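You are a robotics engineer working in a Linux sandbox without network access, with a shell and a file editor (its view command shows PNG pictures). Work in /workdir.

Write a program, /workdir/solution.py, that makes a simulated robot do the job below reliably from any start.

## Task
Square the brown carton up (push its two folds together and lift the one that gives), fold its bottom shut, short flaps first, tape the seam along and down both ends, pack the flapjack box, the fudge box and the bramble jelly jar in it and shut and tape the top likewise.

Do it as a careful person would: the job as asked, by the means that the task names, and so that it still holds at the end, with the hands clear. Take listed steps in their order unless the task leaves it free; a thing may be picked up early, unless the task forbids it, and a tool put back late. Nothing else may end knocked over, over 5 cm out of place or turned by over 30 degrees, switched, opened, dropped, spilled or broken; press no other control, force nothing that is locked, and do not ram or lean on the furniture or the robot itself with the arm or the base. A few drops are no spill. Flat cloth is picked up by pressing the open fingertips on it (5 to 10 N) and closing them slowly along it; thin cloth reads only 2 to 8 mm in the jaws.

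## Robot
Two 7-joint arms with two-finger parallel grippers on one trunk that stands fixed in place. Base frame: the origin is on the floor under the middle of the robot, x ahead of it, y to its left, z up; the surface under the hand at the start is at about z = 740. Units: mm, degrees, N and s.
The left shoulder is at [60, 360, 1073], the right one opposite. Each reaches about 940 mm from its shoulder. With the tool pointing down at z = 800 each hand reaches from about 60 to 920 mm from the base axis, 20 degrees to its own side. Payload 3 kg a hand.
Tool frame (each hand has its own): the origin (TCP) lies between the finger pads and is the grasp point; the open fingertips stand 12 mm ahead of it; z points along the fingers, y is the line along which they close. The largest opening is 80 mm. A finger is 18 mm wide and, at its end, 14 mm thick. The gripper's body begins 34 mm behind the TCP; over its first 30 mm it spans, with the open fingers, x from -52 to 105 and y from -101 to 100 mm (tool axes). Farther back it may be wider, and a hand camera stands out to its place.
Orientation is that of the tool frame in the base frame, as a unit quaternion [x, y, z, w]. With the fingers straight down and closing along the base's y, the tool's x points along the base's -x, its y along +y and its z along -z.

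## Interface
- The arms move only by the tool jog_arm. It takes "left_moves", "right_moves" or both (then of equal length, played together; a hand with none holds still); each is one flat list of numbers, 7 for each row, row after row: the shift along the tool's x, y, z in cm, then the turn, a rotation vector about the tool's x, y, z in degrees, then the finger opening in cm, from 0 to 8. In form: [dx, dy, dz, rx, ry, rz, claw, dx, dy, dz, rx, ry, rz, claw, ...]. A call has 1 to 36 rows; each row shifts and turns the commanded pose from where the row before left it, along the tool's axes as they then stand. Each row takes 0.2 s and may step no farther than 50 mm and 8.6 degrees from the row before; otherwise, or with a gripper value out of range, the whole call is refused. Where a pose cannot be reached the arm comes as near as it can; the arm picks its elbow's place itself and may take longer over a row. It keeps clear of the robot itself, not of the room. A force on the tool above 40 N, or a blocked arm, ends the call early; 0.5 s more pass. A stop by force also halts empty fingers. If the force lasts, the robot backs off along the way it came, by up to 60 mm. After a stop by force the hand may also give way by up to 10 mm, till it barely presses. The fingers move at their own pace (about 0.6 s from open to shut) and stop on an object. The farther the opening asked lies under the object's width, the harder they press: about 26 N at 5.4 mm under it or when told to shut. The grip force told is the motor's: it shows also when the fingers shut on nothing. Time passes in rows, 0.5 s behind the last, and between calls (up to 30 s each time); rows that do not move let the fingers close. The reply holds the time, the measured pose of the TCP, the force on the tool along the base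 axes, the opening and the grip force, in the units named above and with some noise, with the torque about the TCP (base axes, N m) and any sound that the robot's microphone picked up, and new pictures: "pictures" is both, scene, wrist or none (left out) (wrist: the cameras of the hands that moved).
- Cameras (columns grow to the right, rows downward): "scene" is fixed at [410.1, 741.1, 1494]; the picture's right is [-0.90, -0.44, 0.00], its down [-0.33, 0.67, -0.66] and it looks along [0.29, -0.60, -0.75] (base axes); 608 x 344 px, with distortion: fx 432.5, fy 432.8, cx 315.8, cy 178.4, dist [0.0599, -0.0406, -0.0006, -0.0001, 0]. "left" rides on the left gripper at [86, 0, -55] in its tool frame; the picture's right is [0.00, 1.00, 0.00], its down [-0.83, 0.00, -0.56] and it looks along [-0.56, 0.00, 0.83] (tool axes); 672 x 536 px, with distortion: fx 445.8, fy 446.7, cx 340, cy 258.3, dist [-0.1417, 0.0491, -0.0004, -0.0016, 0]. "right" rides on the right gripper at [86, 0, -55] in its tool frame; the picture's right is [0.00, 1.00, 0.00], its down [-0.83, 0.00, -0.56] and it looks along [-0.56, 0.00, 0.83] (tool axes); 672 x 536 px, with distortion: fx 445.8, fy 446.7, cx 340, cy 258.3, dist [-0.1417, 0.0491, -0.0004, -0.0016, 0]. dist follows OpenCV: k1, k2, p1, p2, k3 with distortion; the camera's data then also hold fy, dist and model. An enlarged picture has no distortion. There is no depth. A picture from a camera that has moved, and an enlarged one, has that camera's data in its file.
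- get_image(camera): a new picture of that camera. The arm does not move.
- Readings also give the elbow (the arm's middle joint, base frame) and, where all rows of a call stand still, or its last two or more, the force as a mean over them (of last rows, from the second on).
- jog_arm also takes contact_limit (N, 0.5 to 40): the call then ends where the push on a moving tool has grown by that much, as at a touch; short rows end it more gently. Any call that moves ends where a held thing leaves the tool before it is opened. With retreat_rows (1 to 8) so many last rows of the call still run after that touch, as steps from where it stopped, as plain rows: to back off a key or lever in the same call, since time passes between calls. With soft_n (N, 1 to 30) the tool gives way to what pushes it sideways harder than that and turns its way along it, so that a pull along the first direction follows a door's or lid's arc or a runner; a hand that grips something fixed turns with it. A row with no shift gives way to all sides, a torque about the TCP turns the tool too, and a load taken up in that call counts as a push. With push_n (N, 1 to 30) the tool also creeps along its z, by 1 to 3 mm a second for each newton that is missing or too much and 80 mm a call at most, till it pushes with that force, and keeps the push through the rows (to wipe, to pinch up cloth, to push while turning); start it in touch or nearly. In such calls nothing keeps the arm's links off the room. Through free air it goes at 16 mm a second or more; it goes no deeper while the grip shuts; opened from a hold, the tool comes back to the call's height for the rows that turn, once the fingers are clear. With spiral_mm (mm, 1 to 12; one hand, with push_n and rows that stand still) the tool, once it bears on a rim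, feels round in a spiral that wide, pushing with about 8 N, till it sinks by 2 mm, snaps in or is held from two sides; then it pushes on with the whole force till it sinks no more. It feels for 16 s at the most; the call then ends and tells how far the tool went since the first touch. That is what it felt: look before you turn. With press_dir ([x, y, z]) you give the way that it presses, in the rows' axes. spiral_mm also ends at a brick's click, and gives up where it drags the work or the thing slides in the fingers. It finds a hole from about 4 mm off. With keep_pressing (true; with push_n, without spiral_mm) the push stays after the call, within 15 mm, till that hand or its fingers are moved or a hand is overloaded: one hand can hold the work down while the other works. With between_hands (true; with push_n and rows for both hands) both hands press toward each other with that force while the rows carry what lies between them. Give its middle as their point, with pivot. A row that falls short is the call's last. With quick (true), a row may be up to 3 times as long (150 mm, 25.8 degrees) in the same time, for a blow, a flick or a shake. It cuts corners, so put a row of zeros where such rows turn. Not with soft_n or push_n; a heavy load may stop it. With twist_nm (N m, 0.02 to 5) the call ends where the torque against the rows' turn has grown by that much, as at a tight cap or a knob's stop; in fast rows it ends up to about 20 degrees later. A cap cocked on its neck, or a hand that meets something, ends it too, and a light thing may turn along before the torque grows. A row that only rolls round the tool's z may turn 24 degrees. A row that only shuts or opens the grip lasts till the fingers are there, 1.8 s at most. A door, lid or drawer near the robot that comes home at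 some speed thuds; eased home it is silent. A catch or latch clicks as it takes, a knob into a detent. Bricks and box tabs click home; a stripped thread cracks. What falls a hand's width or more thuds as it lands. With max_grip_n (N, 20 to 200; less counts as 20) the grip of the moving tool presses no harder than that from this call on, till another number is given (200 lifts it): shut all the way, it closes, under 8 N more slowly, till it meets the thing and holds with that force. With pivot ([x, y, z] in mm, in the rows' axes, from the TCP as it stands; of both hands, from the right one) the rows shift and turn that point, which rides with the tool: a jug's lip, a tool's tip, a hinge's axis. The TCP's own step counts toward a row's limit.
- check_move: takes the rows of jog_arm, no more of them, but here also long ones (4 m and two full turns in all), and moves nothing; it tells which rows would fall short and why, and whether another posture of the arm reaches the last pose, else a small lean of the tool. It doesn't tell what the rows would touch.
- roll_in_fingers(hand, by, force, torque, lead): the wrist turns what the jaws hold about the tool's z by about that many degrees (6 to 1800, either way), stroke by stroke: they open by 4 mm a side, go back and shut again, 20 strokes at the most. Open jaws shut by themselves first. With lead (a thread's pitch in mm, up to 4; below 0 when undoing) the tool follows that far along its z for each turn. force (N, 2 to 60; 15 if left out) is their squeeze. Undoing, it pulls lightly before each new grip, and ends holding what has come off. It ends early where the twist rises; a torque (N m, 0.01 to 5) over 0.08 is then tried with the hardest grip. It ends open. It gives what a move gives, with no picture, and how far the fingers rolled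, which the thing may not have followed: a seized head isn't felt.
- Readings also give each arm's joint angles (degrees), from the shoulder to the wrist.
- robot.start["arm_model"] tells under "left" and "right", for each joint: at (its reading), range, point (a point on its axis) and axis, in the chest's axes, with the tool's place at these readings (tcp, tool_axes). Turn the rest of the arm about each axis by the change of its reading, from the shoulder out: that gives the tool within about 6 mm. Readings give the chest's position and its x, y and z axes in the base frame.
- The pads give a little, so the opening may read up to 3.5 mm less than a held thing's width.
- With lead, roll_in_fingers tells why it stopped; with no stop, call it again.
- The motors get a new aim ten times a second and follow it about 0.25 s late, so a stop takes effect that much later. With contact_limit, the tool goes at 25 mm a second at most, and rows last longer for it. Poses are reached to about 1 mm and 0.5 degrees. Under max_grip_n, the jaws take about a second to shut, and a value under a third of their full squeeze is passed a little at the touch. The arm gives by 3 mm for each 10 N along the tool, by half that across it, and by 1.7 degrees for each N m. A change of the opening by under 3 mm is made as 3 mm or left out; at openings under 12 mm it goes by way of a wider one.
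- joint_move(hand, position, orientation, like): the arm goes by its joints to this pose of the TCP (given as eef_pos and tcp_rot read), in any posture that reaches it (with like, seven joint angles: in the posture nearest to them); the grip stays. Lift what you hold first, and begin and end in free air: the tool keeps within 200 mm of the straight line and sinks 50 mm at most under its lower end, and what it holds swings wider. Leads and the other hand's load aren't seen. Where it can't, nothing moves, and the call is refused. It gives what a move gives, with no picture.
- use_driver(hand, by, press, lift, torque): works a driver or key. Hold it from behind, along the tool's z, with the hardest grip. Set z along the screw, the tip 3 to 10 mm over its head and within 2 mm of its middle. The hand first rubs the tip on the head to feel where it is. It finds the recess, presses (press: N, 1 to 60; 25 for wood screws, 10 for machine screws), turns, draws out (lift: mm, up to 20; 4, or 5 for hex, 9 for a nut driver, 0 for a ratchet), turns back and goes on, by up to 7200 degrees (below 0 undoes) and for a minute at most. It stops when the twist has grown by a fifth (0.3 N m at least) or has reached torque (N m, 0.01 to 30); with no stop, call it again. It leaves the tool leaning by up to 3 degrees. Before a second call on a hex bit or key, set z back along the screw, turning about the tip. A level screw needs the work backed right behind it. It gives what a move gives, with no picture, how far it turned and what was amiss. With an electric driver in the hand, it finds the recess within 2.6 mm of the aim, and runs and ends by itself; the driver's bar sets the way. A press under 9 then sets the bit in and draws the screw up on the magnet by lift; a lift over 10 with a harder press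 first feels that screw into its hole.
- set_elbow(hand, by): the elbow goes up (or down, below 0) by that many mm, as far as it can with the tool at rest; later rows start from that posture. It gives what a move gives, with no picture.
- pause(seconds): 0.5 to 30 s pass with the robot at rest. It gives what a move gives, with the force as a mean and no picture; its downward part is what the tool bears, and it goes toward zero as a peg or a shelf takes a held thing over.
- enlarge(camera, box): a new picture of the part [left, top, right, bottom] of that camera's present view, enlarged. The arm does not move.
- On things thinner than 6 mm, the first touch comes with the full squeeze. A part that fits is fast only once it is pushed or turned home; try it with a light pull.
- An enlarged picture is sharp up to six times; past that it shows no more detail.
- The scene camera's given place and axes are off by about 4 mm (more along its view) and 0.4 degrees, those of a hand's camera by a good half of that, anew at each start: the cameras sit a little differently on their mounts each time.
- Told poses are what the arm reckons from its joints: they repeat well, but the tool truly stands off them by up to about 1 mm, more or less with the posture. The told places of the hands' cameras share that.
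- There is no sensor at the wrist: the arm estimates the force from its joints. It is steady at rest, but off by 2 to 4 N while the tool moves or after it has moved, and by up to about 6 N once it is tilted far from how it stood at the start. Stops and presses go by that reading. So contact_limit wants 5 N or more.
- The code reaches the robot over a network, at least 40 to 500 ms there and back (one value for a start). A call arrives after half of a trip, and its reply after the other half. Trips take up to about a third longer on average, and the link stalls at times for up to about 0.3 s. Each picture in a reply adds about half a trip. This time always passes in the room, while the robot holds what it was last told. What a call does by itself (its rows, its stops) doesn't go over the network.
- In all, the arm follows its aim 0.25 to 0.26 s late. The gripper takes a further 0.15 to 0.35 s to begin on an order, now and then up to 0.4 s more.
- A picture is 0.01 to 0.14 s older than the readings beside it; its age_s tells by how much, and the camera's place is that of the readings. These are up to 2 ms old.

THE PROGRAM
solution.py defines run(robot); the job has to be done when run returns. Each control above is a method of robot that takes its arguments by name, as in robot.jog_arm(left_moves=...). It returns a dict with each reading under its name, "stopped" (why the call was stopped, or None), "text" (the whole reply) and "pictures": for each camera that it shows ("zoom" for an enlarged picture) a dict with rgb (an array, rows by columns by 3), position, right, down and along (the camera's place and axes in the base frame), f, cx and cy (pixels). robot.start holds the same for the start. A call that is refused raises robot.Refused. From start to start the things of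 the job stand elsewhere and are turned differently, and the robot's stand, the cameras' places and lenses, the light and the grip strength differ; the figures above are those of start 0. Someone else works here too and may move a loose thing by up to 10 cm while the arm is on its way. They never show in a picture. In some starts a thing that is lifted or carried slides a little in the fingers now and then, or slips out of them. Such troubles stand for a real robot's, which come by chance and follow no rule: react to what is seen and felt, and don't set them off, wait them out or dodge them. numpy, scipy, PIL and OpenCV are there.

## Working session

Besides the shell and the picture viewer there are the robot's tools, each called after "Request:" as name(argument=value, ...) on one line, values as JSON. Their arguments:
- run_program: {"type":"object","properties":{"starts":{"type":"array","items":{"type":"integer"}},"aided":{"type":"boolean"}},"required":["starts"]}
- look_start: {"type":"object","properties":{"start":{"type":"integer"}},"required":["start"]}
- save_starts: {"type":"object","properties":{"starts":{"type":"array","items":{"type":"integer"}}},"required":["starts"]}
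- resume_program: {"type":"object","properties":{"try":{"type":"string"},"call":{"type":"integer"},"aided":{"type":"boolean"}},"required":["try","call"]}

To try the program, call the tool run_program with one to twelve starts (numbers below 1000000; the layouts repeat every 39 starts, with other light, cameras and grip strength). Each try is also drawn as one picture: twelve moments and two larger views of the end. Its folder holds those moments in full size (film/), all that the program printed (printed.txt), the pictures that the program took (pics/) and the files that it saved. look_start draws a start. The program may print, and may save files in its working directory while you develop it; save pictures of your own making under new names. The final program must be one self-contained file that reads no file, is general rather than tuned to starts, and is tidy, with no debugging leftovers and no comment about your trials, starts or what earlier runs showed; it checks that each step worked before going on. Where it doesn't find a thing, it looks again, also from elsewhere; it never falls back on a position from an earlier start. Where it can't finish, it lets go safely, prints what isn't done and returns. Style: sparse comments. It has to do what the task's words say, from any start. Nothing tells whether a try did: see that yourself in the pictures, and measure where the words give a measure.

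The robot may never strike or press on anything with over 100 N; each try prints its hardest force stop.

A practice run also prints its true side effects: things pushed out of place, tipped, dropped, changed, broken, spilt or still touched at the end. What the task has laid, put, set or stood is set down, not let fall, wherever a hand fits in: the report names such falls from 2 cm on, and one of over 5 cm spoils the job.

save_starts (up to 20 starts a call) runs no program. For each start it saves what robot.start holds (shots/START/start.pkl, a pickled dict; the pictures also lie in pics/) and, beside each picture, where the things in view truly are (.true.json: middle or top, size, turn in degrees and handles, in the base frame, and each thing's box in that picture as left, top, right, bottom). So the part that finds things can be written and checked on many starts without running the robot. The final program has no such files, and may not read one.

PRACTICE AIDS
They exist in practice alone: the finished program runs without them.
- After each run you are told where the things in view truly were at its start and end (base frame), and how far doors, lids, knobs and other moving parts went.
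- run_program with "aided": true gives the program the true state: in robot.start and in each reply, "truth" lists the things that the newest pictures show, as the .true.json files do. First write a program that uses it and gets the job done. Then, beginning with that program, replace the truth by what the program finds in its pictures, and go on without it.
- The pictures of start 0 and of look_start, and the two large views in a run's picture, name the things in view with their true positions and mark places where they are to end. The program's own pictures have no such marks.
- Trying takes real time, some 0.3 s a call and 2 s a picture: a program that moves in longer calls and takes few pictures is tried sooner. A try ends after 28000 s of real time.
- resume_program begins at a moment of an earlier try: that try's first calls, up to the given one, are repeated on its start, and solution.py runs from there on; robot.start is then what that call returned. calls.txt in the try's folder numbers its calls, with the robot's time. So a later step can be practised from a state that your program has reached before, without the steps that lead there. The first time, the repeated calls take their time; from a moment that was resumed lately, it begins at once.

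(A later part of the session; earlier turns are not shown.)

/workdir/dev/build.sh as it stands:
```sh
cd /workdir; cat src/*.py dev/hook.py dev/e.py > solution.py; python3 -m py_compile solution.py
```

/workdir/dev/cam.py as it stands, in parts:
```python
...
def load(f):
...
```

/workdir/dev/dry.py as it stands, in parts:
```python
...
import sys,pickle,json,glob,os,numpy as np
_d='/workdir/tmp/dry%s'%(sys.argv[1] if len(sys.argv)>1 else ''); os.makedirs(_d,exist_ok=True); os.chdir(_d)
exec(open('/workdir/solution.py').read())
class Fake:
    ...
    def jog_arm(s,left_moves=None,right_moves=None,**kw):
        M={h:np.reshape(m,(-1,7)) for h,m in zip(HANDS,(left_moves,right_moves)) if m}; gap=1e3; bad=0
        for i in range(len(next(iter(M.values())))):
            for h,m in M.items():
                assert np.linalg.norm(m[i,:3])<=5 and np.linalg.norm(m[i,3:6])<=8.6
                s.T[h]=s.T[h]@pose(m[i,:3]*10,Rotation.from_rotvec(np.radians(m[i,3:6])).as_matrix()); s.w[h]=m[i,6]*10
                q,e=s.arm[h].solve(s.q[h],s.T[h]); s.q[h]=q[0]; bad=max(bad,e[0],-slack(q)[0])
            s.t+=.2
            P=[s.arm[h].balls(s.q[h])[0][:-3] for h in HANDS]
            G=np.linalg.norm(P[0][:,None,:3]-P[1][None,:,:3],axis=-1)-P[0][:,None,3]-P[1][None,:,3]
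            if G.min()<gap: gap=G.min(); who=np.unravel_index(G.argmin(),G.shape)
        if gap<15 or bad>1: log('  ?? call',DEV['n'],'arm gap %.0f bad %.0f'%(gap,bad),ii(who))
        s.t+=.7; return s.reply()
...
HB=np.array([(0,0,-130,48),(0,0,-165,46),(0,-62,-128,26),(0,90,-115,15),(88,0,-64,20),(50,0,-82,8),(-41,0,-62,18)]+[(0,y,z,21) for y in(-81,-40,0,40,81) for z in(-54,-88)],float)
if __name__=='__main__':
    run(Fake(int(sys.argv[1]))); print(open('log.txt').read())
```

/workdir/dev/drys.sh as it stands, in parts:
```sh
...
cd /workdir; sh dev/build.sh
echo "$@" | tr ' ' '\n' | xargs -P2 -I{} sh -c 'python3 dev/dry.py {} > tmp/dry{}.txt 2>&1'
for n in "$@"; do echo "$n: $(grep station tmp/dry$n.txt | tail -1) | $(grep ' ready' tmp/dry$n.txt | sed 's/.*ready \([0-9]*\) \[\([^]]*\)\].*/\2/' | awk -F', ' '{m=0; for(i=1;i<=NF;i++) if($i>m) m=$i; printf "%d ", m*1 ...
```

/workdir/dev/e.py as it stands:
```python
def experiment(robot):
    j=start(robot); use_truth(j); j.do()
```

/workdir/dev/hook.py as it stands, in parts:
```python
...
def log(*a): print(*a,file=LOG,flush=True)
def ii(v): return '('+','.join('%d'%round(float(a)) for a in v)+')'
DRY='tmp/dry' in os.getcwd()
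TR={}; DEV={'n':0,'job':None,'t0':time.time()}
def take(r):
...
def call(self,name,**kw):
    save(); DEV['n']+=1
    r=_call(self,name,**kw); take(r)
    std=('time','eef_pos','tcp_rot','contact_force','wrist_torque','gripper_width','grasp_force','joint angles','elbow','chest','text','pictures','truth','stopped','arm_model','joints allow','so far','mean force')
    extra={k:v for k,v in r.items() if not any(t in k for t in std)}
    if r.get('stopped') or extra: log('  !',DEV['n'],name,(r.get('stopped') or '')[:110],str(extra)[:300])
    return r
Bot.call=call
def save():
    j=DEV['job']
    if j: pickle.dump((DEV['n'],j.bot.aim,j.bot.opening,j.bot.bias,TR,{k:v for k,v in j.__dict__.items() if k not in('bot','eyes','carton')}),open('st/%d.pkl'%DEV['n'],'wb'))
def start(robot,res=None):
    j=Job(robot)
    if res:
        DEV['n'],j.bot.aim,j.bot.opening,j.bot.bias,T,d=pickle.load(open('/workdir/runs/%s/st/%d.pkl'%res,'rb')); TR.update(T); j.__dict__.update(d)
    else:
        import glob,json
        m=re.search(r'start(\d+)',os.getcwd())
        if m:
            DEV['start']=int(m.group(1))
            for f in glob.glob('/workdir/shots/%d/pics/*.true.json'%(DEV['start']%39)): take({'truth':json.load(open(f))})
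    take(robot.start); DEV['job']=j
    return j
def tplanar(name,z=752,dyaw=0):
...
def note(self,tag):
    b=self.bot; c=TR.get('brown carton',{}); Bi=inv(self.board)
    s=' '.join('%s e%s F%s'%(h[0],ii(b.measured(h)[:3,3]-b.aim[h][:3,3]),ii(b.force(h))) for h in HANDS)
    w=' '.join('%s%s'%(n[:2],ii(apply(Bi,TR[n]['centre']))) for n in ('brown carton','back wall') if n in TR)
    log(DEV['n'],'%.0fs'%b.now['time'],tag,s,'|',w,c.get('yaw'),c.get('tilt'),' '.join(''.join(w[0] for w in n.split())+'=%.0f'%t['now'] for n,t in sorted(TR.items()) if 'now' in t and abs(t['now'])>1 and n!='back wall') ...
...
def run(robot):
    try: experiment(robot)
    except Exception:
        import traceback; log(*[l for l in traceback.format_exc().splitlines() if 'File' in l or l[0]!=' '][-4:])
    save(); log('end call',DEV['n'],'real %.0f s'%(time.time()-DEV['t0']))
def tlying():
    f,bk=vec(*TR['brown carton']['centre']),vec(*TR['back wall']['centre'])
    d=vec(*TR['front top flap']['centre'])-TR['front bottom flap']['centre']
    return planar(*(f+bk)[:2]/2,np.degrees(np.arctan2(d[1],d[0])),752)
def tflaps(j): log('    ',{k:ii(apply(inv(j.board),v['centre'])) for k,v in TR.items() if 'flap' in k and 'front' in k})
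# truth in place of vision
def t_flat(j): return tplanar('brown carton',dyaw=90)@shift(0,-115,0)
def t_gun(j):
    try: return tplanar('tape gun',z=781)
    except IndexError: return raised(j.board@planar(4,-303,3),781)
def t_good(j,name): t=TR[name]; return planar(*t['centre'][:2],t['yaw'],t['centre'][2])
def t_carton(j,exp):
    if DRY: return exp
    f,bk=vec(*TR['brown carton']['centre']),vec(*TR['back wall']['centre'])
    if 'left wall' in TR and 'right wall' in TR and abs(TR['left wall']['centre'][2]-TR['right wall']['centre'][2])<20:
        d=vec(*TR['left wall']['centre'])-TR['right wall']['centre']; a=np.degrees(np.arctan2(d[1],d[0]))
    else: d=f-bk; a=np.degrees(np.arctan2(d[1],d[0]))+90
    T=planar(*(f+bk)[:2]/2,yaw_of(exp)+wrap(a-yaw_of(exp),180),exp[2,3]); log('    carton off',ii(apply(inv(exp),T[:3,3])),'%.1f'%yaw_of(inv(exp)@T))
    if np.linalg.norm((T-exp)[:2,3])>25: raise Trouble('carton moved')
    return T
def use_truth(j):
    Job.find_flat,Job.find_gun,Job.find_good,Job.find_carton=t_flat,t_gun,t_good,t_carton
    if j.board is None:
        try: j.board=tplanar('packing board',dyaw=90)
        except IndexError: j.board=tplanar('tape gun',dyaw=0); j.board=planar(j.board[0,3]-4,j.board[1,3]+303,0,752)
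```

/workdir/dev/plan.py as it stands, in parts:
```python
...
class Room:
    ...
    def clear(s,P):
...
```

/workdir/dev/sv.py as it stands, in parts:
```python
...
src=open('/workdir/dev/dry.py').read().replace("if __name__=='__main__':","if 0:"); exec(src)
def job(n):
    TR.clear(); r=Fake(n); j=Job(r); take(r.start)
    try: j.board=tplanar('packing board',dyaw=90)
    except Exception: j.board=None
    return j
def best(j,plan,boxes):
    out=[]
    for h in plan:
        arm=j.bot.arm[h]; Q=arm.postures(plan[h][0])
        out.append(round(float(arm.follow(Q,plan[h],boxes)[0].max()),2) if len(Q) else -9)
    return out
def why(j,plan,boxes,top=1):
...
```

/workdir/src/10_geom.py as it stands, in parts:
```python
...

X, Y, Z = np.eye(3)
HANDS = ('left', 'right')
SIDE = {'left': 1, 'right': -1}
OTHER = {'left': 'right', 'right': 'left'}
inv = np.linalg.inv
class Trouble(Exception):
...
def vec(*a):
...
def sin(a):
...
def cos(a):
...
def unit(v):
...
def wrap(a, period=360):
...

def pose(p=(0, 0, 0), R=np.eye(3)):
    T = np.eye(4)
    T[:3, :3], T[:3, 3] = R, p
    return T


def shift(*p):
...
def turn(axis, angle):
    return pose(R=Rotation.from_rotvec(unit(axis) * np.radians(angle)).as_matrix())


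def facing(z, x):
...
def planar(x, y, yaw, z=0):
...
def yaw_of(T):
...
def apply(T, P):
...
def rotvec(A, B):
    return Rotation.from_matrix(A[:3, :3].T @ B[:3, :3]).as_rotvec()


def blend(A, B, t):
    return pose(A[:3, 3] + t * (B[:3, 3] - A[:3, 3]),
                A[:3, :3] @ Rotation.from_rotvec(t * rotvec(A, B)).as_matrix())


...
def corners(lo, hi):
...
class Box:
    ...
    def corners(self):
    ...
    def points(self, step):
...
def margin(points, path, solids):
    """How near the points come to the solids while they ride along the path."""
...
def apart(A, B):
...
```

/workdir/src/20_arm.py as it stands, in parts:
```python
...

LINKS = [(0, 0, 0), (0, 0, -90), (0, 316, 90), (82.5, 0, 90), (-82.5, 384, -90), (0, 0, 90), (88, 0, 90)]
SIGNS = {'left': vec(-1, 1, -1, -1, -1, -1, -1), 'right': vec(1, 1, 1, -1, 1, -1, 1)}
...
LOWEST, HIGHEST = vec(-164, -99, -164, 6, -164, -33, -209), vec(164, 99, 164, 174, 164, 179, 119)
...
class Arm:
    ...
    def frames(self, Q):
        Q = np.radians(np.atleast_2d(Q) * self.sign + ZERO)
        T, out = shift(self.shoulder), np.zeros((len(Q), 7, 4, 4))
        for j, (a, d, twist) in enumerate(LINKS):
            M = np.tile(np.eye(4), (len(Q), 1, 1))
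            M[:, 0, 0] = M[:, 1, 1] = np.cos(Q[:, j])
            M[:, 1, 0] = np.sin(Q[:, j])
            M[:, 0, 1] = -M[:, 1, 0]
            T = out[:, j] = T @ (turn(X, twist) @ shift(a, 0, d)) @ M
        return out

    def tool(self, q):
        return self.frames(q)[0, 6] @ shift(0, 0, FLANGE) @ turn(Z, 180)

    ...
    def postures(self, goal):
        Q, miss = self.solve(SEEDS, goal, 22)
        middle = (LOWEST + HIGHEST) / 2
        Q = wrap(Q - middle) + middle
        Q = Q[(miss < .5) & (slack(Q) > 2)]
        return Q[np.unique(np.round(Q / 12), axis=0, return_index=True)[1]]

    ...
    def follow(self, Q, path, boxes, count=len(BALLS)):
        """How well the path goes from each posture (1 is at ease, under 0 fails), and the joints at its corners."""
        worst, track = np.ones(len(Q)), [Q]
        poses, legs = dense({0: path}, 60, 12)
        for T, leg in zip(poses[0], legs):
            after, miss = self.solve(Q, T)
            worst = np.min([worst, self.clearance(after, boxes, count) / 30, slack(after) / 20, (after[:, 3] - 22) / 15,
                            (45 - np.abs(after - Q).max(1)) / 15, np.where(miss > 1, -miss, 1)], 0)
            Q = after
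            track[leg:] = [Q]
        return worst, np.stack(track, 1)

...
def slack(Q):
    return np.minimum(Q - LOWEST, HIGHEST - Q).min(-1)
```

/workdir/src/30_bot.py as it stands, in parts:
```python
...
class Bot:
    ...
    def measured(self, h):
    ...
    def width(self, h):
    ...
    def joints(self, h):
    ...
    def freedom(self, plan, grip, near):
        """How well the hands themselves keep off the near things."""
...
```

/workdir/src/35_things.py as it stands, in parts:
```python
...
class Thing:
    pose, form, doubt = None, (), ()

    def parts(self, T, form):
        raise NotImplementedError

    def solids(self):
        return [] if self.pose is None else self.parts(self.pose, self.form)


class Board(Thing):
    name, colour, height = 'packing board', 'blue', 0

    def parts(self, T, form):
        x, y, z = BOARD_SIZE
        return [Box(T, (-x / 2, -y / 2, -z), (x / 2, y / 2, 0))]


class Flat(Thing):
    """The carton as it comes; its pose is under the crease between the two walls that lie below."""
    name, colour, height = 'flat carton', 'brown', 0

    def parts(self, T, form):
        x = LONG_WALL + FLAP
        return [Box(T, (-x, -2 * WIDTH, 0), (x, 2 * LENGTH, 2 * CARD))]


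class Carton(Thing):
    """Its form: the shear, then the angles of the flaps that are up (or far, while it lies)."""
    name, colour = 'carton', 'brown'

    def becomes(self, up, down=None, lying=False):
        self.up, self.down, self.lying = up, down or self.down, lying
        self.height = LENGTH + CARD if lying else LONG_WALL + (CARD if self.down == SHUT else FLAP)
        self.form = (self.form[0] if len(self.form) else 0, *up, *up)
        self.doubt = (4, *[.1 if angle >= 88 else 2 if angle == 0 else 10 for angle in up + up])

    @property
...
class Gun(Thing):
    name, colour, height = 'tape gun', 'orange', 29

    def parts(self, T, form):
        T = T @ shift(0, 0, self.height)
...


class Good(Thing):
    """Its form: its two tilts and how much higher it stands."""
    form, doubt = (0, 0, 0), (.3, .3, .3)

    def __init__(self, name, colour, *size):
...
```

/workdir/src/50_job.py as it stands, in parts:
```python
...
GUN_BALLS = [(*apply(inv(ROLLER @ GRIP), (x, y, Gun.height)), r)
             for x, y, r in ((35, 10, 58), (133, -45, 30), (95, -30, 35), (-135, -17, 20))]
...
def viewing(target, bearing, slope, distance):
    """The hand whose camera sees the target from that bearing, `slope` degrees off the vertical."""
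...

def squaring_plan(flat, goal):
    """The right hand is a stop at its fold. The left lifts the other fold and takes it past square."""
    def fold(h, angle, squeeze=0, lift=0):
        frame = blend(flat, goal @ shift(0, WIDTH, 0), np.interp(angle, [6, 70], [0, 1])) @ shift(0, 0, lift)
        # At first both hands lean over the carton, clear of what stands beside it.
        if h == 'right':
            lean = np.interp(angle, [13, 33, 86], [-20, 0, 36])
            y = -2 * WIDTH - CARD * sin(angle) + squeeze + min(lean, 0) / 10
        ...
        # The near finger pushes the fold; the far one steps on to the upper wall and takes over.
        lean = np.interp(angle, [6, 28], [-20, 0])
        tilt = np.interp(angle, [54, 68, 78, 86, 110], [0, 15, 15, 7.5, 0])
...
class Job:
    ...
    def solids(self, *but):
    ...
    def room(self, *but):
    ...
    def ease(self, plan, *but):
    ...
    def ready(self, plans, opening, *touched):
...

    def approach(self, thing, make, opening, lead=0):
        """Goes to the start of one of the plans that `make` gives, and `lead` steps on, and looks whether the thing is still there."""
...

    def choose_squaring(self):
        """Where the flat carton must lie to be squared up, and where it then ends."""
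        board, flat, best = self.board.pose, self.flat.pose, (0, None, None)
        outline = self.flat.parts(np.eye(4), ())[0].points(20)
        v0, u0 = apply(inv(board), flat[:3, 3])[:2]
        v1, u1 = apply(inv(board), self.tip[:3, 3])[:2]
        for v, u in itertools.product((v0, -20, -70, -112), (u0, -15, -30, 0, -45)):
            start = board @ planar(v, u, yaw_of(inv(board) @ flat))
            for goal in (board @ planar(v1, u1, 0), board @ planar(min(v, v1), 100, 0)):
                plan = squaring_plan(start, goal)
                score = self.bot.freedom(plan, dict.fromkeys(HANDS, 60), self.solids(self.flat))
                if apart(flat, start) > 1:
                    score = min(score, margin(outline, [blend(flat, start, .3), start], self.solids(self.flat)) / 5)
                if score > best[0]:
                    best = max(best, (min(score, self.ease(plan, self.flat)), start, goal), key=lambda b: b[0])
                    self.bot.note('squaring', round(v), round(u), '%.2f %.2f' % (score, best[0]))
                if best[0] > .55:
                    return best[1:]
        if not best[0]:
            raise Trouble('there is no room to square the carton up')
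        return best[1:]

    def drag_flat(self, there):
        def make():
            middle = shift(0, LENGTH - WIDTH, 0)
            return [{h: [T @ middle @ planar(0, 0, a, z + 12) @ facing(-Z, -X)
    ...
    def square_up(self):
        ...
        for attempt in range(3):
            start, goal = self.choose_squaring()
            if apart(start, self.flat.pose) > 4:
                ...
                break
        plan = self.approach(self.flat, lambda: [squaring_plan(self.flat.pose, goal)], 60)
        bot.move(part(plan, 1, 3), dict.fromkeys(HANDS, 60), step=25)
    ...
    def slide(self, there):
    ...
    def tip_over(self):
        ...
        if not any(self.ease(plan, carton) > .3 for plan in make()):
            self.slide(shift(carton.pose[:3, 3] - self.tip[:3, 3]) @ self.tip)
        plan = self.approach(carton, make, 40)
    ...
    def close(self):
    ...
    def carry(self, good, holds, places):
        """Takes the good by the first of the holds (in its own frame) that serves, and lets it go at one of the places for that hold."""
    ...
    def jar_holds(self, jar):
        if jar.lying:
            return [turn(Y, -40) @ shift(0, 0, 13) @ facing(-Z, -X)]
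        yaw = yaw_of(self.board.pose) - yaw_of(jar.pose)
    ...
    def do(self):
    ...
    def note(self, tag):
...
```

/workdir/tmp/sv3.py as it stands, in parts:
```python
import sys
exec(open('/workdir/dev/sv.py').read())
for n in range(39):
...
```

View /workdir/tmp/m.png

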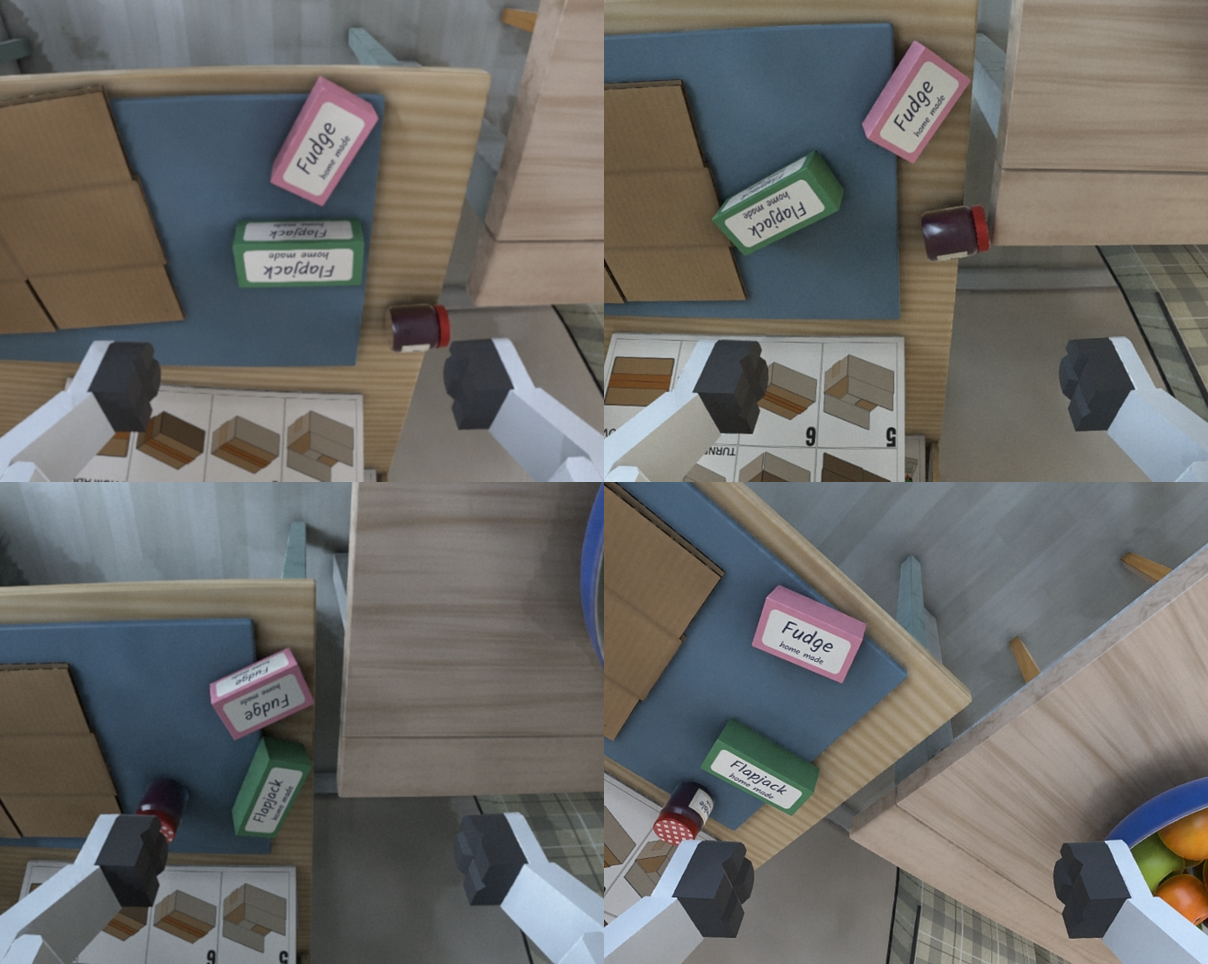

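```bash
cd /workdir && python3 - <<'E'
s=open('src/50_job.py').read()
s=s.replace("return [turn(Y, -40) @ shift(0, 0, 13) @ facing(-Z, -X)]","return [turn(Y, -62) @ shift(0, 0, 8) @ facing(-Z, X)]")
s=s.replace('''    def approach(self''','''    def go_and_see(self, thing, h, number=0):
        """Brings a hand's camera to one of its views of the thing; another number gives another view."""
        target, yaw = thing.pose[:3, 3] + thing.height * Z, yaw_of(self.board.pose)
        bearings = np.roll([125, 160, 90, 195, 60], -number) * SIDE[h] + yaw
        self.bot.ready([{h: [viewing(target, bearing, slope, thing.range)]} for bearing in bearings for slope in thing.slopes],
                       self.room(), {} if self.bot.arm[h].loaded else {h: 80})

    def approach(self''')
open('src/50_job.py','w').write(s)
s=open('src/35_things.py').read()
s=s.replace("    pose, form, doubt = None, (), ()\n","    pose, form, doubt, slopes = None, (), (), (25, 45)\n")
s=s.replace("name, colour, height = 'packing board', 'blue', 0","name, colour, height, range = 'packing board', 'blue', 0, 500")
s=s.replace("name, colour, height = 'flat carton', 'brown', 0","name, colour, height, range = 'flat carton', 'brown', 0, 450")
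s=s.replace("name, colour = 'carton', 'brown'","name, colour, range, slopes = 'carton', 'brown', 400, (48, 35)")
s=s.replace("name, colour, height = 'tape gun', 'orange', 29","name, colour, height, range = 'tape gun', 'orange', 29, 320")
s=s.replace("form, doubt = (0, 0, 0), (.3, .3, .3)","form, doubt, range = (0, 0, 0), (.3, .3, .3), 260")
open('src/35_things.py','w').write(s)

s=open('dev/hook.py').read()
s=s[:s.index('def tlying')]+'''# truth in place of vision
def t_pose(j,th):
    if th is j.board:
        try: return tplanar('packing board',dyaw=90),()
        except IndexError: return planar(*{2:(682,49),3:(725,36)}[DEV['start']%39],0,752),()
    if th is j.flat: return tplanar('brown carton',dyaw=90)@shift(0,-115,0),()
    if th is j.gun:
        try: return tplanar('tape gun'),()
        except (IndexError,KeyError): return j.board.pose@planar(4,-303,5),()
    if th is j.carton:
        if DRY: return th.pose,th.form
        f,bk=vec(*TR['brown carton']['centre']),vec(*TR['back wall']['centre']); exp=th.pose
        if th.lying: d=vec(*TR['front top flap']['centre'])-TR['front bottom flap']['centre'] if abs(TR.get('front bottom flap',{}).get('now',0))<20 else (f-bk)@turn(Z,90)[:3,:3]; a=np.degrees(np.arctan2(d[1],d[0]))
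        else: a=TR['brown carton']['yaw']
        return planar(*(f+bk)[:2]/2,yaw_of(exp)+wrap(a-yaw_of(exp),180),752),th.form
    t=TR[th.name]; B=j.board.pose; T=planar(*t['centre'][:2],t['yaw'],752); dz=t['centre'][2]-752-th.height; tilt=t.get('tilt',0)
    if tilt>45: return planar(*t['centre'][:2],yaw_of(B)+92,752),(0,90,dz)
    if isinstance(th,Jar): return shift(T[:3,3]),(0,0,0)
    a=Rotation.from_matrix((inv(T)@turn(B[:3,0],-tilt)@T)[:3,:3]).as_euler('XYZ',degrees=True)
    return T,(a[0],a[1],dz)
def shoot(j,h):
    r=j.bot.call('get_image',camera=h)
    if DRY: return None
    p=dict(r['pictures'][h]); p['png']=cv2.imencode('.png',p.pop('rgb'))[1]
    return dict(cam=h,pic=p,q={g:j.bot.joints(g) for g in HANDS},w={g:j.bot.width(g) for g in HANDS},T={g:j.bot.measured(g) for g in HANDS},loaded=j.bot.arm['right'].loaded)
def record(j,kind,th,shots):
    T,form=t_pose(j,th); exp=th.pose
    if not DRY and shots:
        os.makedirs('ev',exist_ok=True)
        pickle.dump(dict(kind=kind,name=th.name,state=dict(th.__dict__),truth=(T,form),TR=TR,shots=shots,board=j.board.pose,others={o.name:dict(o.__dict__) for o in j.about if o is not th}),open('ev/%03d.pkl'%DEV['n'],'wb'))
    th.pose,th.form=T,form
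    if exp is not None and apart(exp,T)>4: log('    %s %s off'%(kind,th.name),ii(apply(inv(exp),T[:3,3])),'%.1f'%yaw_of(inv(exp)@T))
    return exp is None or apart(exp,T)<20
def t_locate(j,th,n=0):
    shots=[]
    for h in HANDS:
        if DEV['shoot'] and not j.bot.arm[h].loaded and not (shots and isinstance(th,Good)) and not (th is j.gun and h=='left'):
            try: j.go_and_see(th,h,n); shots.append(shoot(j,h))
            except NoWay: log('    no view',h,th.name)
    record(j,'locate',th,shots)
def t_confirm(j,th):
    return record(j,'confirm',th,[shoot(j,h) for h in HANDS if np.linalg.norm(j.bot.aim[h][:2,3]-th.pose[:2,3])<300] if DEV['shoot'] else [])
def t_survey(j):
    for th in [j.board]+j.about: th.pose,th.form=t_pose(j,th)
    if DEV['shoot']:
        for n in (0,2): t_locate(j,j.flat,n)
def use_truth(j,shoot=False):
    DEV['shoot']=shoot
    Job.survey,Job.locate,Job.confirm=t_survey,t_locate,t_confirm
'''
s=s.replace("Bi=inv(self.board)","Bi=inv(self.board.pose)").replace("if k not in('bot','eyes','carton')","if k not in('bot','eyes')")
s=s.replace("'so far','mean force')","'so far','mean force','taken')")
s=s.replace("if j: pickle.dump(","if j and not DRY: pickle.dump(")
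s=s.replace("{k:v for k,v in j.__dict__.items() if k not in('bot','eyes')}),","{k:v for k,v in j.__dict__.items() if k not in('bot','eyes')},j.bot.arm['right'].loaded),")
s=s.replace("T,d=pickle.load(open('/workdir/runs/%s/st/%d.pkl'%res,'rb')); TR.update(T); j.__dict__.update(d)","T,d,ld=Loader(open('/workdir/runs/%s/st/%d.pkl'%res,'rb')).load(); TR.update(T); j.__dict__.update(d); j.bot.arm['right'].carry(GUN_BALLS if ld else [])")
s=s.replace("def save():","""class Loader(pickle.Unpickler):
    def persistent_load(self,name): return globals()[name]
class Dumper(pickle.Pickler):
    def persistent_id(self,o): return o.__name__ if isinstance(o,type) and globals().get(o.__name__) is o and o.__module__==Job.__module__ else None
def dump(o,f): Dumper(f).dump(o); f.close()
def save():""").replace("if j and not DRY: pickle.dump(","if j and not DRY: dump(")
open('dev/hook.py','w').write(s)
open('dev/e.py','w').write('def experiment(robot):\n    j=start(robot); use_truth(j,True); j.do()\n')
s=open('dev/dry.py').read()
s=s.replace("_d='/workdir/tmp/dry%s'","_d='/workdir/tmp/dry_start%s'")
open('dev/dry.py','w').write(s)
E
cp dev/e.py dev/e_full.py; sh dev/build.sh; time python3 dev/dry.py 30 | grep -v "^[0-9]" | cut -c1-150 | awk '!/ready 0 \[(1.0|0.[6-9])/'
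```

```text
    ready 1 [0.0, 1.0] [('l', None)]
    station -35 10 -24 0 0.52
    station -35 10 -18 0 0.95
    squaring 0 -15 2.39 1.00
    ready 0 [0.33] [('r', None), ('l', None)]
  ?? call 54 arm gap 12 bad 0 (27,24)
    ready 0 [0.49] [('r', array([ 18.,  38.,  -7.,  76., 124.,  67.,  76.])), ('l', None)]
    ready 1 [-0.43, 0.37, -1.46] [('l', None), ('r', array([ 61., -12., -42., 147., 129.,  52., -55.]))]
    ready 0 [0.33] [('l', array([-14., -11.,  45., 143.,  43.,  43.,  85.])), ('r', None)]
  ?? call 202 arm gap 12 bad 0 (24,27)
  ?? call 218 arm gap 188 bad 2 (25,25)
    ready 0 [0.49] [('r', array([ 16.,  43.,  -5.,  78., 126.,  71.,  70.])), ('l', array([-58., -27.,  93., 135.,  45.,  26., -15.]))]
end call 263 real 27 s

real	0m28.830s
user	0m27.867s
sys	0m0.206s
```

```bash
cd /workdir && cat > dev/drys.sh <<'E'
# drys.sh N...: dry runs, two at a time; prints only the weak spots
one() { python3 dev/dry.py $1 | sed 's/ l e(.*//; s/ \[(.[lr].*//' | awk -v n=$1 'BEGIN{printf "%s:",n} /station|squaring/{k=$1; last[k]=$0; next} /ready/{k=$2+1; gsub(/.*\[|\].*/,""); split($0,a,", "); if(a[k]<0.45) w=w" "a[k]; next} /\?\?/{w=w" gap"$6"/"$8; next} /^[0-9]+ [0-9]+s /{if(w!="") printf " %s[%s ]",$3,w; if($3=="pressed"||$3=="slid") printf " %s",$3; w=""; next} /off/{next} {printf " %s",$0} END{print " |" last["station"] last["squaring"] w}' | sed 's/  */ /g'; }
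for n in "$@"; do one $n & if [ $(jobs -r | wc -l) -ge 2 ]; then wait -n; fi; done; wait
E
time bash dev/drys.sh 30 14 16 28 7 9
```

```text
30: short[ 0.33 gap12/0 ] squeezed[ 0.37 ] short[ 0.33 gap12/0 ] rest[ gap188/2 ] end call 263 real 28 s | station -35 10 -18 0 0.95 squaring 0 -15 2.39 1.00
16: |
28: |
14: |
9: short[ 0.33 gap12/0 ] short[ 0.33 gap12/0 ] end call 263 real 30 s | station -60 10 -18 0 0.89 squaring 0 -15 1.64 1.00
7: short[ 0.33 gap12/0 ] short[ 0.33 gap12/0 ] end call 278 real 42 s | station -35 40 -18 0 0.65 squaring -32 -42 1.91 1.00Traceback (most recent call last):
  File "<string>", line 706, in ready
  File "<string>", line 376, in ready
NoWay: the arms have no way to their next move

During handling of the above exception, another exception occurred:

Traceback (most recent call last):
  File "<string>", line 1088, in run
  File "<string>", line 1142, in experiment
  File "<string>", line 1011, in do
  File "<string>", line 804, in square_up
  File "<string>", line 722, in approach
  File "<string>", line 709, in ready
  File "<string>", line 376, in ready
NoWay: the arms have no way to their next move

During handling of the above exception, another exception occurred:

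Traceback (most recent call last):
  File "/workdir/dev/dry.py", line 37, in <module>
    run(Fake(int(sys.argv[1]))); print(open('log.txt').read())
    ~~~^^^^^^^^^^^^^^^^^^^^^^^^
  File "<string>", line 1090, in run
IndexError: string index out of range
Traceback (most recent call last):
  File "<string>", line 706, in ready
  File "<string>", line 376, in ready
NoWay: the arms have no way to their next move

During handling of the above exception, another exception occurred:

Traceback (most recent call last):
  File "<string>", line 1088, in run
  File "<string>", line 1142, in experiment
  File "<string>", line 1011, in do
  File "<string>", line 804, in square_up
  File "<string>", line 722, in approach
  File "<string>", line 709, in ready
  File "<string>", line 376, in ready
NoWay: the arms have no way to their next move

During handling of the above exception, another exception occurred:

Traceback (most recent call last):
  File "/workdir/dev/dry.py", line 37, in <module>
    run(Fake(int(sys.argv[1]))); print(open('log.txt').read())
    ~~~^^^^^^^^^^^^^^^^^^^^^^^^
  File "<string>", line 1090, in run
IndexError: string index out of range
Traceback (most recent call last):
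  File "<string>", line 706, in ready
  File "<string>", line 376, in ready
NoWay: the arms have no way to their next move

During handling of the above exception, another exception occurred:

Traceback (most recent call last):
  File "<string>", line 1088, in run
  File "<string>", line 1142, in experiment
  File "<string>", line 1011, in do
  File "<string>", line 804, in square_up
  File "<string>", line 722, in approach
  File "<string>", line 709, in ready
  File "<string>", line 376, in ready
NoWay: the arms have no way to their next move

During handling of the above exception, another exception occurred:

Traceback (most recent call last):
  File "/workdir/dev/dry.py", line 37, in <module>
    run(Fake(int(sys.argv[1]))); print(open('log.txt').read())
    ~~~^^^^^^^^^^^^^^^^^^^^^^^^
  File "<string>", line 1090, in run
IndexError: string index out of range

real	1m42.001s
user	3m14.413s
sys	0m2.317s
```

```bash
cd /workdir && sed -i "s/if 'File' in l or l\[0\]!=' '\]\[-4:\]/if 'File' in l or l[:1] not in ' '][-6:]/" dev/hook.py && sh dev/build.sh && for n in 16 28 14; do echo == $n; cut -c1-140 tmp/dry_start$n/log.txt | tail -22; done; grep -n -B3 -A1 "gap 12\|bad 2" tmp/dry_start30/log.txt | cut -c1-120
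```

```text
== 16
    squaring -1 -30 1.69 1.00
    ready 5 [0.0, 0.52, 0.0, 0.52, 0.0, 0.52] [('l', None)]
13 13s pressed l e(0,0,0) F(0,0,0) r e(0,0,0) F(0,0,0) | br(-1,100,2) ba(0,-60,11) -90.0 0 lw=2
    ready 1 [0.37, 1.0] [('l', None)]
    ready 0 [1.0] [('r', None)]
    locate flat carton off (0,15,0) 0.0
    squaring -1 -30 1.69 1.00
    ready 0 [0.83] [('r', array([ 18.,  54.,  20.,  62., -17.,  67.,  37.]))]
24 24s pressed l e(0,0,0) F(0,0,0) r e(0,0,0) F(0,0,0) | br(-1,100,2) ba(0,-60,11) -90.0 0 lw=2
    ready 1 [0.0, 1.0] [('l', None)]
    ready 0 [1.0] [('r', None)]
    locate flat carton off (0,15,0) 0.0
    squaring -1 -30 1.69 1.00
    ready 0 [0.84] [('r', None)]
35 34s pressed l e(0,0,0) F(0,0,0) r e(0,0,0) F(0,0,0) | br(-1,100,2) ba(0,-60,11) -90.0 0 lw=2
    ready 1 [0.0, 1.0] [('l', None)]
    ready 0 [1.0] [('r', None)]
    locate flat carton off (0,15,0) 0.0
    ready 0 [-0.18] None
    ready 0 [1.0] [('l', None)]
    ready 0 [1.0] [('r', None)]
    ready 0 [-0.18] None
== 28
    squaring -1 -30 1.07 1.00
    ready 3 [0.0, 0.52, 0.0, 0.52, 0.0, 0.52] [('l', None)]
13 15s pressed l e(0,0,0) F(0,0,0) r e(0,0,0) F(0,0,0) | br(-1,100,2) ba(0,-60,11) -90.0 0 lw=2
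    ready 1 [0.07, 1.0] [('l', None)]
    ready 0 [0.93] [('r', None)]
    locate flat carton off (0,15,0) 0.0
    squaring -1 -30 1.07 1.00
    ready 0 [1.0] [('r', array([35., 31.,  5., 99., -3., 50., 42.]))]
24 29s pressed l e(0,0,0) F(0,0,0) r e(0,0,0) F(0,0,0) | br(-1,100,2) ba(0,-60,11) -90.0 0 lw=2
    ready 1 [0.0, 1.0] [('l', None)]
    ready 0 [1.0] [('r', array([ 87.,   2., -54., 113.,  -2.,  75., -21.]))]
    locate flat carton off (0,15,0) 0.0
    squaring -1 -30 1.07 1.00
    ready 0 [1.0] [('r', array([38., 31.,  2., 99., -2., 50., 41.]))]
35 40s pressed l e(0,0,0) F(0,0,0) r e(0,0,0) F(0,0,0) | br(-1,100,2) ba(0,-60,11) -90.0 0 lw=2
    ready 1 [0.0, 1.0] [('l', None)]
    ready 0 [1.0] [('r', array([ 87.,   2., -54., 113.,  -2.,  75., -21.]))]
    locate flat carton off (0,15,0) 0.0
    ready 0 [-0.8] None
    ready 0 [0.88] [('l', None)]
    ready 0 [1.0] [('r', array([  5., -41.,  14., 153.,  10.,  67.,  12.]))]
    ready 0 [-0.8] None
== 14
    squaring -70 -30 3.45 0.00
    squaring -70 0 1.30 0.00
    squaring -70 0 1.30 0.00
    squaring -70 -45 1.59 0.00
    squaring -70 -45 1.59 0.00
    squaring -112 -15 1.51 0.00
    squaring -112 -15 1.51 0.15
    squaring -112 -15 1.56 0.15
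    squaring -112 -15 1.56 0.15
    squaring -112 -30 3.44 0.15
    squaring -112 -30 3.44 0.15
    squaring -112 -45 3.46 0.15
    squaring -112 -45 3.46 0.15
    ready 0 [0.63] [('r', None)]
35 38s pressed l e(0,0,0) F(0,0,0) r e(0,0,0) F(0,0,0) | br(0,100,2) ba(-1,-60,11) -135.0 0 lw=2
    ready 1 [0.0, 1.0] [('l', None)]
    ready 0 [0.93] [('r', array([-70., -79.,  43., 155.,  34., 101., -65.]))]
    locate flat carton off (112,30,0) 0.0
    ready 0 [0.0] None
    ready 0 [1.0] [('l', None)]
    ready 2 [0.3, 0.23, 0.69] [('r', None)]
    ready 0 [0.0] None
23-    ready 0 [1.0] [('r', None)]
24-48 99s spread l e(0,0,0) F(0,0,0) r e(0,0,0) F(0,0,0) | br(0,100,2) ba(0,-60,11) -90.0 0 lw=2
25-    ready 0 [0.33] [('r', None), ('l', None)]
26:  ?? call 54 arm gap 12 bad 0 (27,24)
27-54 113s short l e(0,0,0) F(0,0,0) r e(0,0,0) F(0,0,0) | br(0,100,2) ba(0,-60,11) -90.0 0 lw=2
--
86-193 370s down l e(0,0,0) F(0,0,0) r e(0,0,0) F(0,0,0) | br(0,100,2) ba(0,-60,11) -90.0 0 lw=2
87-196 374s placed l e(0,0,0) F(0,0,0) r e(0,0,0) F(0,0,0) | br(0,100,2) ba(0,-60,11) -90.0 0 lw=2
88-    ready 0 [0.33] [('l', array([-14., -11.,  45., 143.,  43.,  43.,  85.])), ('r', None)]
89:  ?? call 202 arm gap 12 bad 0 (24,27)
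90-202 386s short l e(0,0,0) F(0,0,0) r e(0,0,0) F(0,0,0) | br(0,100,2) ba(0,-60,11) -90.0 0 lw=2
--
95-    ready 0 [1.0] [('l', None)]
96-215 419s long l e(0,0,0) F(0,0,0) r e(0,0,0) F(0,0,0) | br(0,100,2) ba(0,-60,11) -90.0 0 lw=2
97-    ready 0 [1.0] [('l', None)]
98:  ?? call 218 arm gap 188 bad 2 (25,25)
99-    ready 0 [1.0] [('r', None)]
```

```bash
cd /workdir && python3 - <<'E'
s=open('dev/hook.py').read()
s=s.replace("    if th is j.flat: return tplanar","    if DRY and th.pose is not None: return th.pose,th.form\n    if th is j.flat: return tplanar")
open('dev/hook.py','w').write(s)
s=open('dev/sv.py').read()
s=s[:s.index('def job')]+'''def job(n):
    TR.clear(); r=Fake(n); j=Job(r); take(r.start); DEV['start']=n; use_truth(j); j.survey()
    return j
'''+s[s.index('def best'):]
open('dev/sv.py','w').write(s)
E
sh dev/build.sh; cat > tmp/sv2.py <<'E'
import sys
exec(open('/workdir/dev/sv.py').read())
for n in (14,21):
  j=job(n); B=j.board.pose
  for v,gv,gu,gy in ((-112,-112,100,0),(-125,-125,100,0),(-112,-112,100,-15),(-112,-125,60,0),(-112,-112,130,0),(-112,-112,100,15)):
    plan=squaring_plan(B@planar(v,-20,0),B@planar(gv,gu,gy))
    print(n,v,gv,gu,gy,best(j,plan,j.room(j.flat)))
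  why(j,squaring_plan(B@planar(-112,-20,0),B@planar(-112,100,0)),j.room(j.flat))
E
python3 tmp/sv2.py | cut -c1-330; grep station tmp/dry_start14/log.txt
```

```text
14 -112 -112 100 0 [0.53, 0.15]
14 -125 -125 100 0 [1.0, 0.03]
14 -112 -112 100 -15 [-38.58, -0.57]
14 -112 -125 60 0 [0.76, -0.03]
14 -112 -112 130 0 [1.0, 0.22]
14 -112 -112 100 15 [-17.24, 0.36]
left score 0.53 [ 60.  58. -17.  59.  -6.  66. -81.] [  40.   43.   -2.   59.    5.   72. -118.]
   clear (242,161,144,149,173,185,230,259,279,281,278,280,279,273,265,258,251,243,237,231,269,279,306) slack (41,32,29,28,31,37,43,46,48,56,62,62,62,57,54,50,40,37,32,24,56,57,53) q4 (59,56,54,53,55,60,62,60,58,72,82,81,80,69,64,57,46,43,38,30,65,66,59)
right score 0.15 [  98.   80.  -89.  167.   69.   73. -109.] [  94.   69. -130.  169.   78.   96. -125.]
   clear (105,134,122,123,123,124,141,147,151,150,144,140,134,124,134,128) slack (7,11,12,14,13,15,14,15,16,17,18,18,17,16,13,5) q4 (167,163,162,160,161,159,160,159,158,157,156,156,157,158,161,169)
   gap (22,13,10,1,6,24,66,75,79,95,105,105,102,78,61,50)
21 -112 -112 100 0 [-1.22, 0.3]
21 -125 -125 100 0 [1.0, 0.19]
21 -112 -112 100 -15 [-43.95, -0.37]
21 -112 -125 60 0 [0.84, 0.1]
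21 -112 -112 130 0 [1.0, 0.4]
21 -112 -112 100 15 [-19.65, 0.57]
left score -1.22 [ 57.  60. -16.  55.  -6.  67. -84.] [  37.   48.   -2.   50.    5.   76. -120.]
   clear (240,158,140,149,170,182,230,262,281,284,285,293,294,288,280,273,266,258,251,244,284,296,310) slack (39,29,27,26,29,34,40,42,44,53,59,60,60,54,52,48,36,33,28,24,54,54,44) q4 (55,52,49,48,51,55,55,53,51,67,78,77,76,65,60,54,42,39,34,30,62,61,50)
right score 0.30 [  97.   77.  -90.  163.   67.   71. -105.] [ 100.   64. -128.  167.   80.   89. -120.]
   clear (109,139,123,124,124,125,148,155,154,150,144,140,134,124,134,114) slack (11,14,16,17,17,19,18,19,21,22,23,22,22,20,18,7) q4 (163,160,158,157,157,155,156,155,153,152,151,152,152,154,156,167)
   gap (20,16,12,2,7,23,59,69,74,98,108,109,106,81,65,71)
    station -35 -20 84 36 0.09
    station -60 10 78 36 0.16
    station -60 10 84 36 0.35
    station -82 10 78 36 0.55
    station -82 -20 78 36 0.71
```

```bash
cd /workdir && python3 - <<'E'
s=open('src/20_arm.py').read()
s=s.replace("slack(after) / 20,","slack(after),").replace("(slack(Q) > 2)","(slack(Q) > .1)")
s=s.replace("    return np.minimum(Q - LOWEST, HIGHEST - Q).min(-1)","    return (np.minimum(Q - LOWEST, HIGHEST - Q) / [20, 20, 20, 8, 20, 20, 20]).min(-1)")
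open('src/20_arm.py','w').write(s)
s=open('src/50_job.py').read()
s=s.replace('''def squaring_plan(flat, goal):
    """The right hand is a stop at its fold. The left lifts the other fold and takes it past square."""''','''def squaring_plan(flat, goal, inward):
    """The right hand is a stop at its fold. The left lifts the other fold and takes it past square.
    The hands in `inward` begin leaning over the carton, clear of what stands beside it."""''')
s=s.replace('''        # At first both hands lean over the carton, clear of what stands beside it.
''','''        first = -20 * (h in inward)
''').replace("[13, 33, 86], [-20, 0, 36]","[13, 33, 86], [first, 0, 36]").replace("[6, 28], [-20, 0]","[6, 28], [first, 0]")
a=s.index('    def choose_squaring'); b=s.index('    def drag_flat')
s=s[:a]+'''    def choose_squaring(self):
        """Where the flat carton must lie to be squared up, where it then ends, and which hands lean inward."""
        board, flat, near, best = self.board.pose, self.flat.pose, self.solids(self.flat), (0,)
        outline, tube = self.flat.parts(np.eye(4), ())[0].points(20), corners((-130, -84, 10), (130, 84, 40))
        v0, u0 = apply(inv(board), flat[:3, 3])[:2]
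        v1, u1 = apply(inv(board), self.tip[:3, 3])[:2]
        for v, u in itertools.product((v0, -20, -70, -120), (u0, -18, -33, 0, -48)):
            start = board @ planar(v, u, yaw_of(inv(board) @ flat))
            way = margin(outline, [blend(flat, start, .3), start], near) / 5 if apart(flat, start) > 1 else 1
            for goal in (board @ planar(v1, u1, 0), board @ planar(min(v, v1), 115, 0)):
                for inward in ((), ('left',), ('right',), HANDS):
                    plan = squaring_plan(start, goal, inward)
                    score = min(way, margin(tube, [goal, goal], near) / 10, self.bot.freedom(plan, dict.fromkeys(HANDS, 60), near))
                    if score > .55:
                        break
                if score > best[0]:
                    best = max(best, (min(score, self.ease(plan, self.flat)), start, goal, inward), key=lambda b: b[0])
                    self.bot.note('squaring', round(v), round(u), ii(apply(inv(board), goal[:3, 3])), inward, '%.2f %.2f' % (score, best[0]))
                if best[0] > .55:
                    return best[1:]
        if not best[0]:
            raise Trouble('there is no room to square the carton up')
        return best[1:]

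'''+s[b:]
s=s.replace("start, goal = self.choose_squaring()","start, goal, inward = self.choose_squaring()").replace("squaring_plan(self.flat.pose, goal)]","squaring_plan(self.flat.pose, goal, inward)]")
s=s.replace("self.slide(shift(carton.pose[:3, 3] - self.tip[:3, 3]) @ self.tip)","self.slide(self.tip)")
open('src/50_job.py','w').write(s)
E
sed -i 's/bad=max(bad,e\[0\],-slack(q)\[0\])/bad=max(bad,e[0],-20*slack(q)[0])/' dev/dry.py
sed -i 's/if gap<15 or bad>1/if gap<10 or bad>1/' dev/dry.py; sed -i 's/a\[k\]<0.45/a[k]<0.32/' dev/drys.sh
sh dev/build.sh; time bash dev/drys.sh 14 16 28 21 12 38 2>&1 | cut -c1-700
```

```text
16: pressed short[ 0.25 ] slid end call 150 real 36 s | station -82 10 -24 0 0.91 squaring -1 -33 (-82,10,0) ('left',) 1.00 1.00 0.0 0.0 File "<string>"
14: pressed end call 21 real 55 s | station -82 -20 78 36 0.71 squaring -120 -48 (-120,115,0) () 2.20 0.24 0.0 0.0 File "<string>"
28: pressed slid end call 163 real 41 s | station -35 10 -18 18 0.46 squaring -1 -33 (-35,10,0) ('left',) 1.00 1.00 -0.24 -0.24 File "<string>"
21: pressed end call 36 real 36 s | station -82 -20 78 36 0.46 squaring -120 -15 (-120,115,0) () 1.00 0.68 0.0 0.0 File "<string>"
12: pressed slid slid short[ 0.16 gap7/0 ] hold[ 0.24 ] end call 296 real 50 s | station -35 10 -18 18 0.51 squaring 24 -18 (-35,10,0) () 0.71 0.71
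38: pressed lift[ 0.23 ] end call 36 real 46 s | station -82 -20 78 36 0.54 squaring -120 -48 (-120,115,0) () 2.20 0.32 0.0 0.0 File "<string>"
real	2m18.627s
user	4m18.183s
sys	0m6.556s
```

```bash
cd /workdir && python3 - <<'E'
s=open('src/10_geom.py').read()
s=s.replace("    return pose(R=Rotation.from_rotvec(unit(axis) * np.radians(angle)).as_matrix())","    return pose(R=cv2.Rodrigues(axis * np.radians(angle))[0])")
s=s.replace('''    return pose(A[:3, 3] + t * (B[:3, 3] - A[:3, 3]),
                A[:3, :3] @ Rotation.from_rotvec(t * rotvec(A, B)).as_matrix())''','''    return pose(A[:3, 3] + t * (B[:3, 3] - A[:3, 3]), A[:3, :3] @ cv2.Rodrigues(t * rotvec(A, B))[0])''')
s=s.replace("    return Rotation.from_matrix(A[:3, :3].T @ B[:3, :3]).as_rotvec()","    return cv2.Rodrigues(A[:3, :3].T @ B[:3, :3])[0].ravel()")
s=s.replace('''def pose(p=(0, 0, 0), R=np.eye(3)):
    T = np.eye(4)''','''def pose(p=(0, 0, 0), R=np.eye(3)):
    T = ORIGIN.copy()''').replace("X, Y, Z = np.eye(3)\n","X, Y, Z = np.eye(3)\nORIGIN = np.eye(4)\n")
open('src/10_geom.py','w').write(s)
s=open('src/20_arm.py').read()
s=s.replace("LINKS = [(0, 0, 0), (0, 0, -90), (0, 316, 90), (82.5, 0, 90), (-82.5, 384, -90), (0, 0, 90), (88, 0, 90)]",
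"LINKS = np.array([turn(X, twist) @ shift(a, 0, d) for a, d, twist in (\n    (0, 0, 0), (0, 0, -90), (0, 316, 90), (82.5, 0, 90), (-82.5, 384, -90), (0, 0, 90), (88, 0, 90))])")
a=s.index("        T, out = shift(self.shoulder)"); b=s.index("    def tool(")
s=s[:a]+'''        T = np.tile(LINKS, (len(Q), 1, 1, 1))
        c, s, x, y = np.cos(Q)[..., None], np.sin(Q)[..., None], LINKS[..., 0], LINKS[..., 1]
        T[..., 0], T[..., 1] = c * x + s * y, c * y - s * x
        T[:, 0, :3, 3] += self.shoulder
        for j in range(1, 7):
            T[:, j] = T[:, j - 1] @ T[:, j]
        return T

'''+s[b:]
open('src/20_arm.py','w').write(s)
E
sed -i 's/np.eye(4)/ORIGIN/g' src/20_arm.py src/35_things.py src/50_job.py; sh dev/build.sh; cat > tmp/prof.py <<'E'
import cProfile,pstats,sys
sys.argv=['x','30']
src=open('/workdir/dev/dry.py').read().replace("if __name__=='__main__':","if 0:"); exec(src)
cProfile.run('run(Fake(30))','/workdir/tmp/prof')
pstats.Stats('/workdir/tmp/prof').sort_stats('tottime').print_stats(14)
E
OMP_NUM_THREADS=1 python3 tmp/prof.py | cut -c1-140 | tail -22; python3 -c "import scipy,cv2,numpy;print(scipy.__version__,cv2.__version__,numpy.__version__)"
```

```text
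         5983617 function calls (5980584 primitive calls) in 26.915 seconds

   Ordered by: internal time
   List reduced from 479 to 14 due to restriction <14>

   ncalls  tottime  percall  cumtime  percall filename:lineno(function)
   240981    6.603    0.000    6.603    0.000 {method 'reduce' of 'numpy.ufunc' objects}
     4290    3.438    0.001   10.818    0.003 <string>:200(solve)
    26717    2.531    0.000    2.984    0.000 <string>:187(frames)
    55929    2.203    0.000   10.125    0.000 <string>:125(distance)
    55929    1.599    0.000    1.599    0.000 <string>:122(beyond)
     7923    1.316    0.000    1.316    0.000 {built-in method numpy._core._multiarray_umath.c_einsum}
     2005    0.602    0.000    1.342    0.001 <string>:256(gap_between)
     7923    0.296    0.000    2.586    0.000 <string>:215(balls)


1.16.1 4.12.0 2.3.5
```

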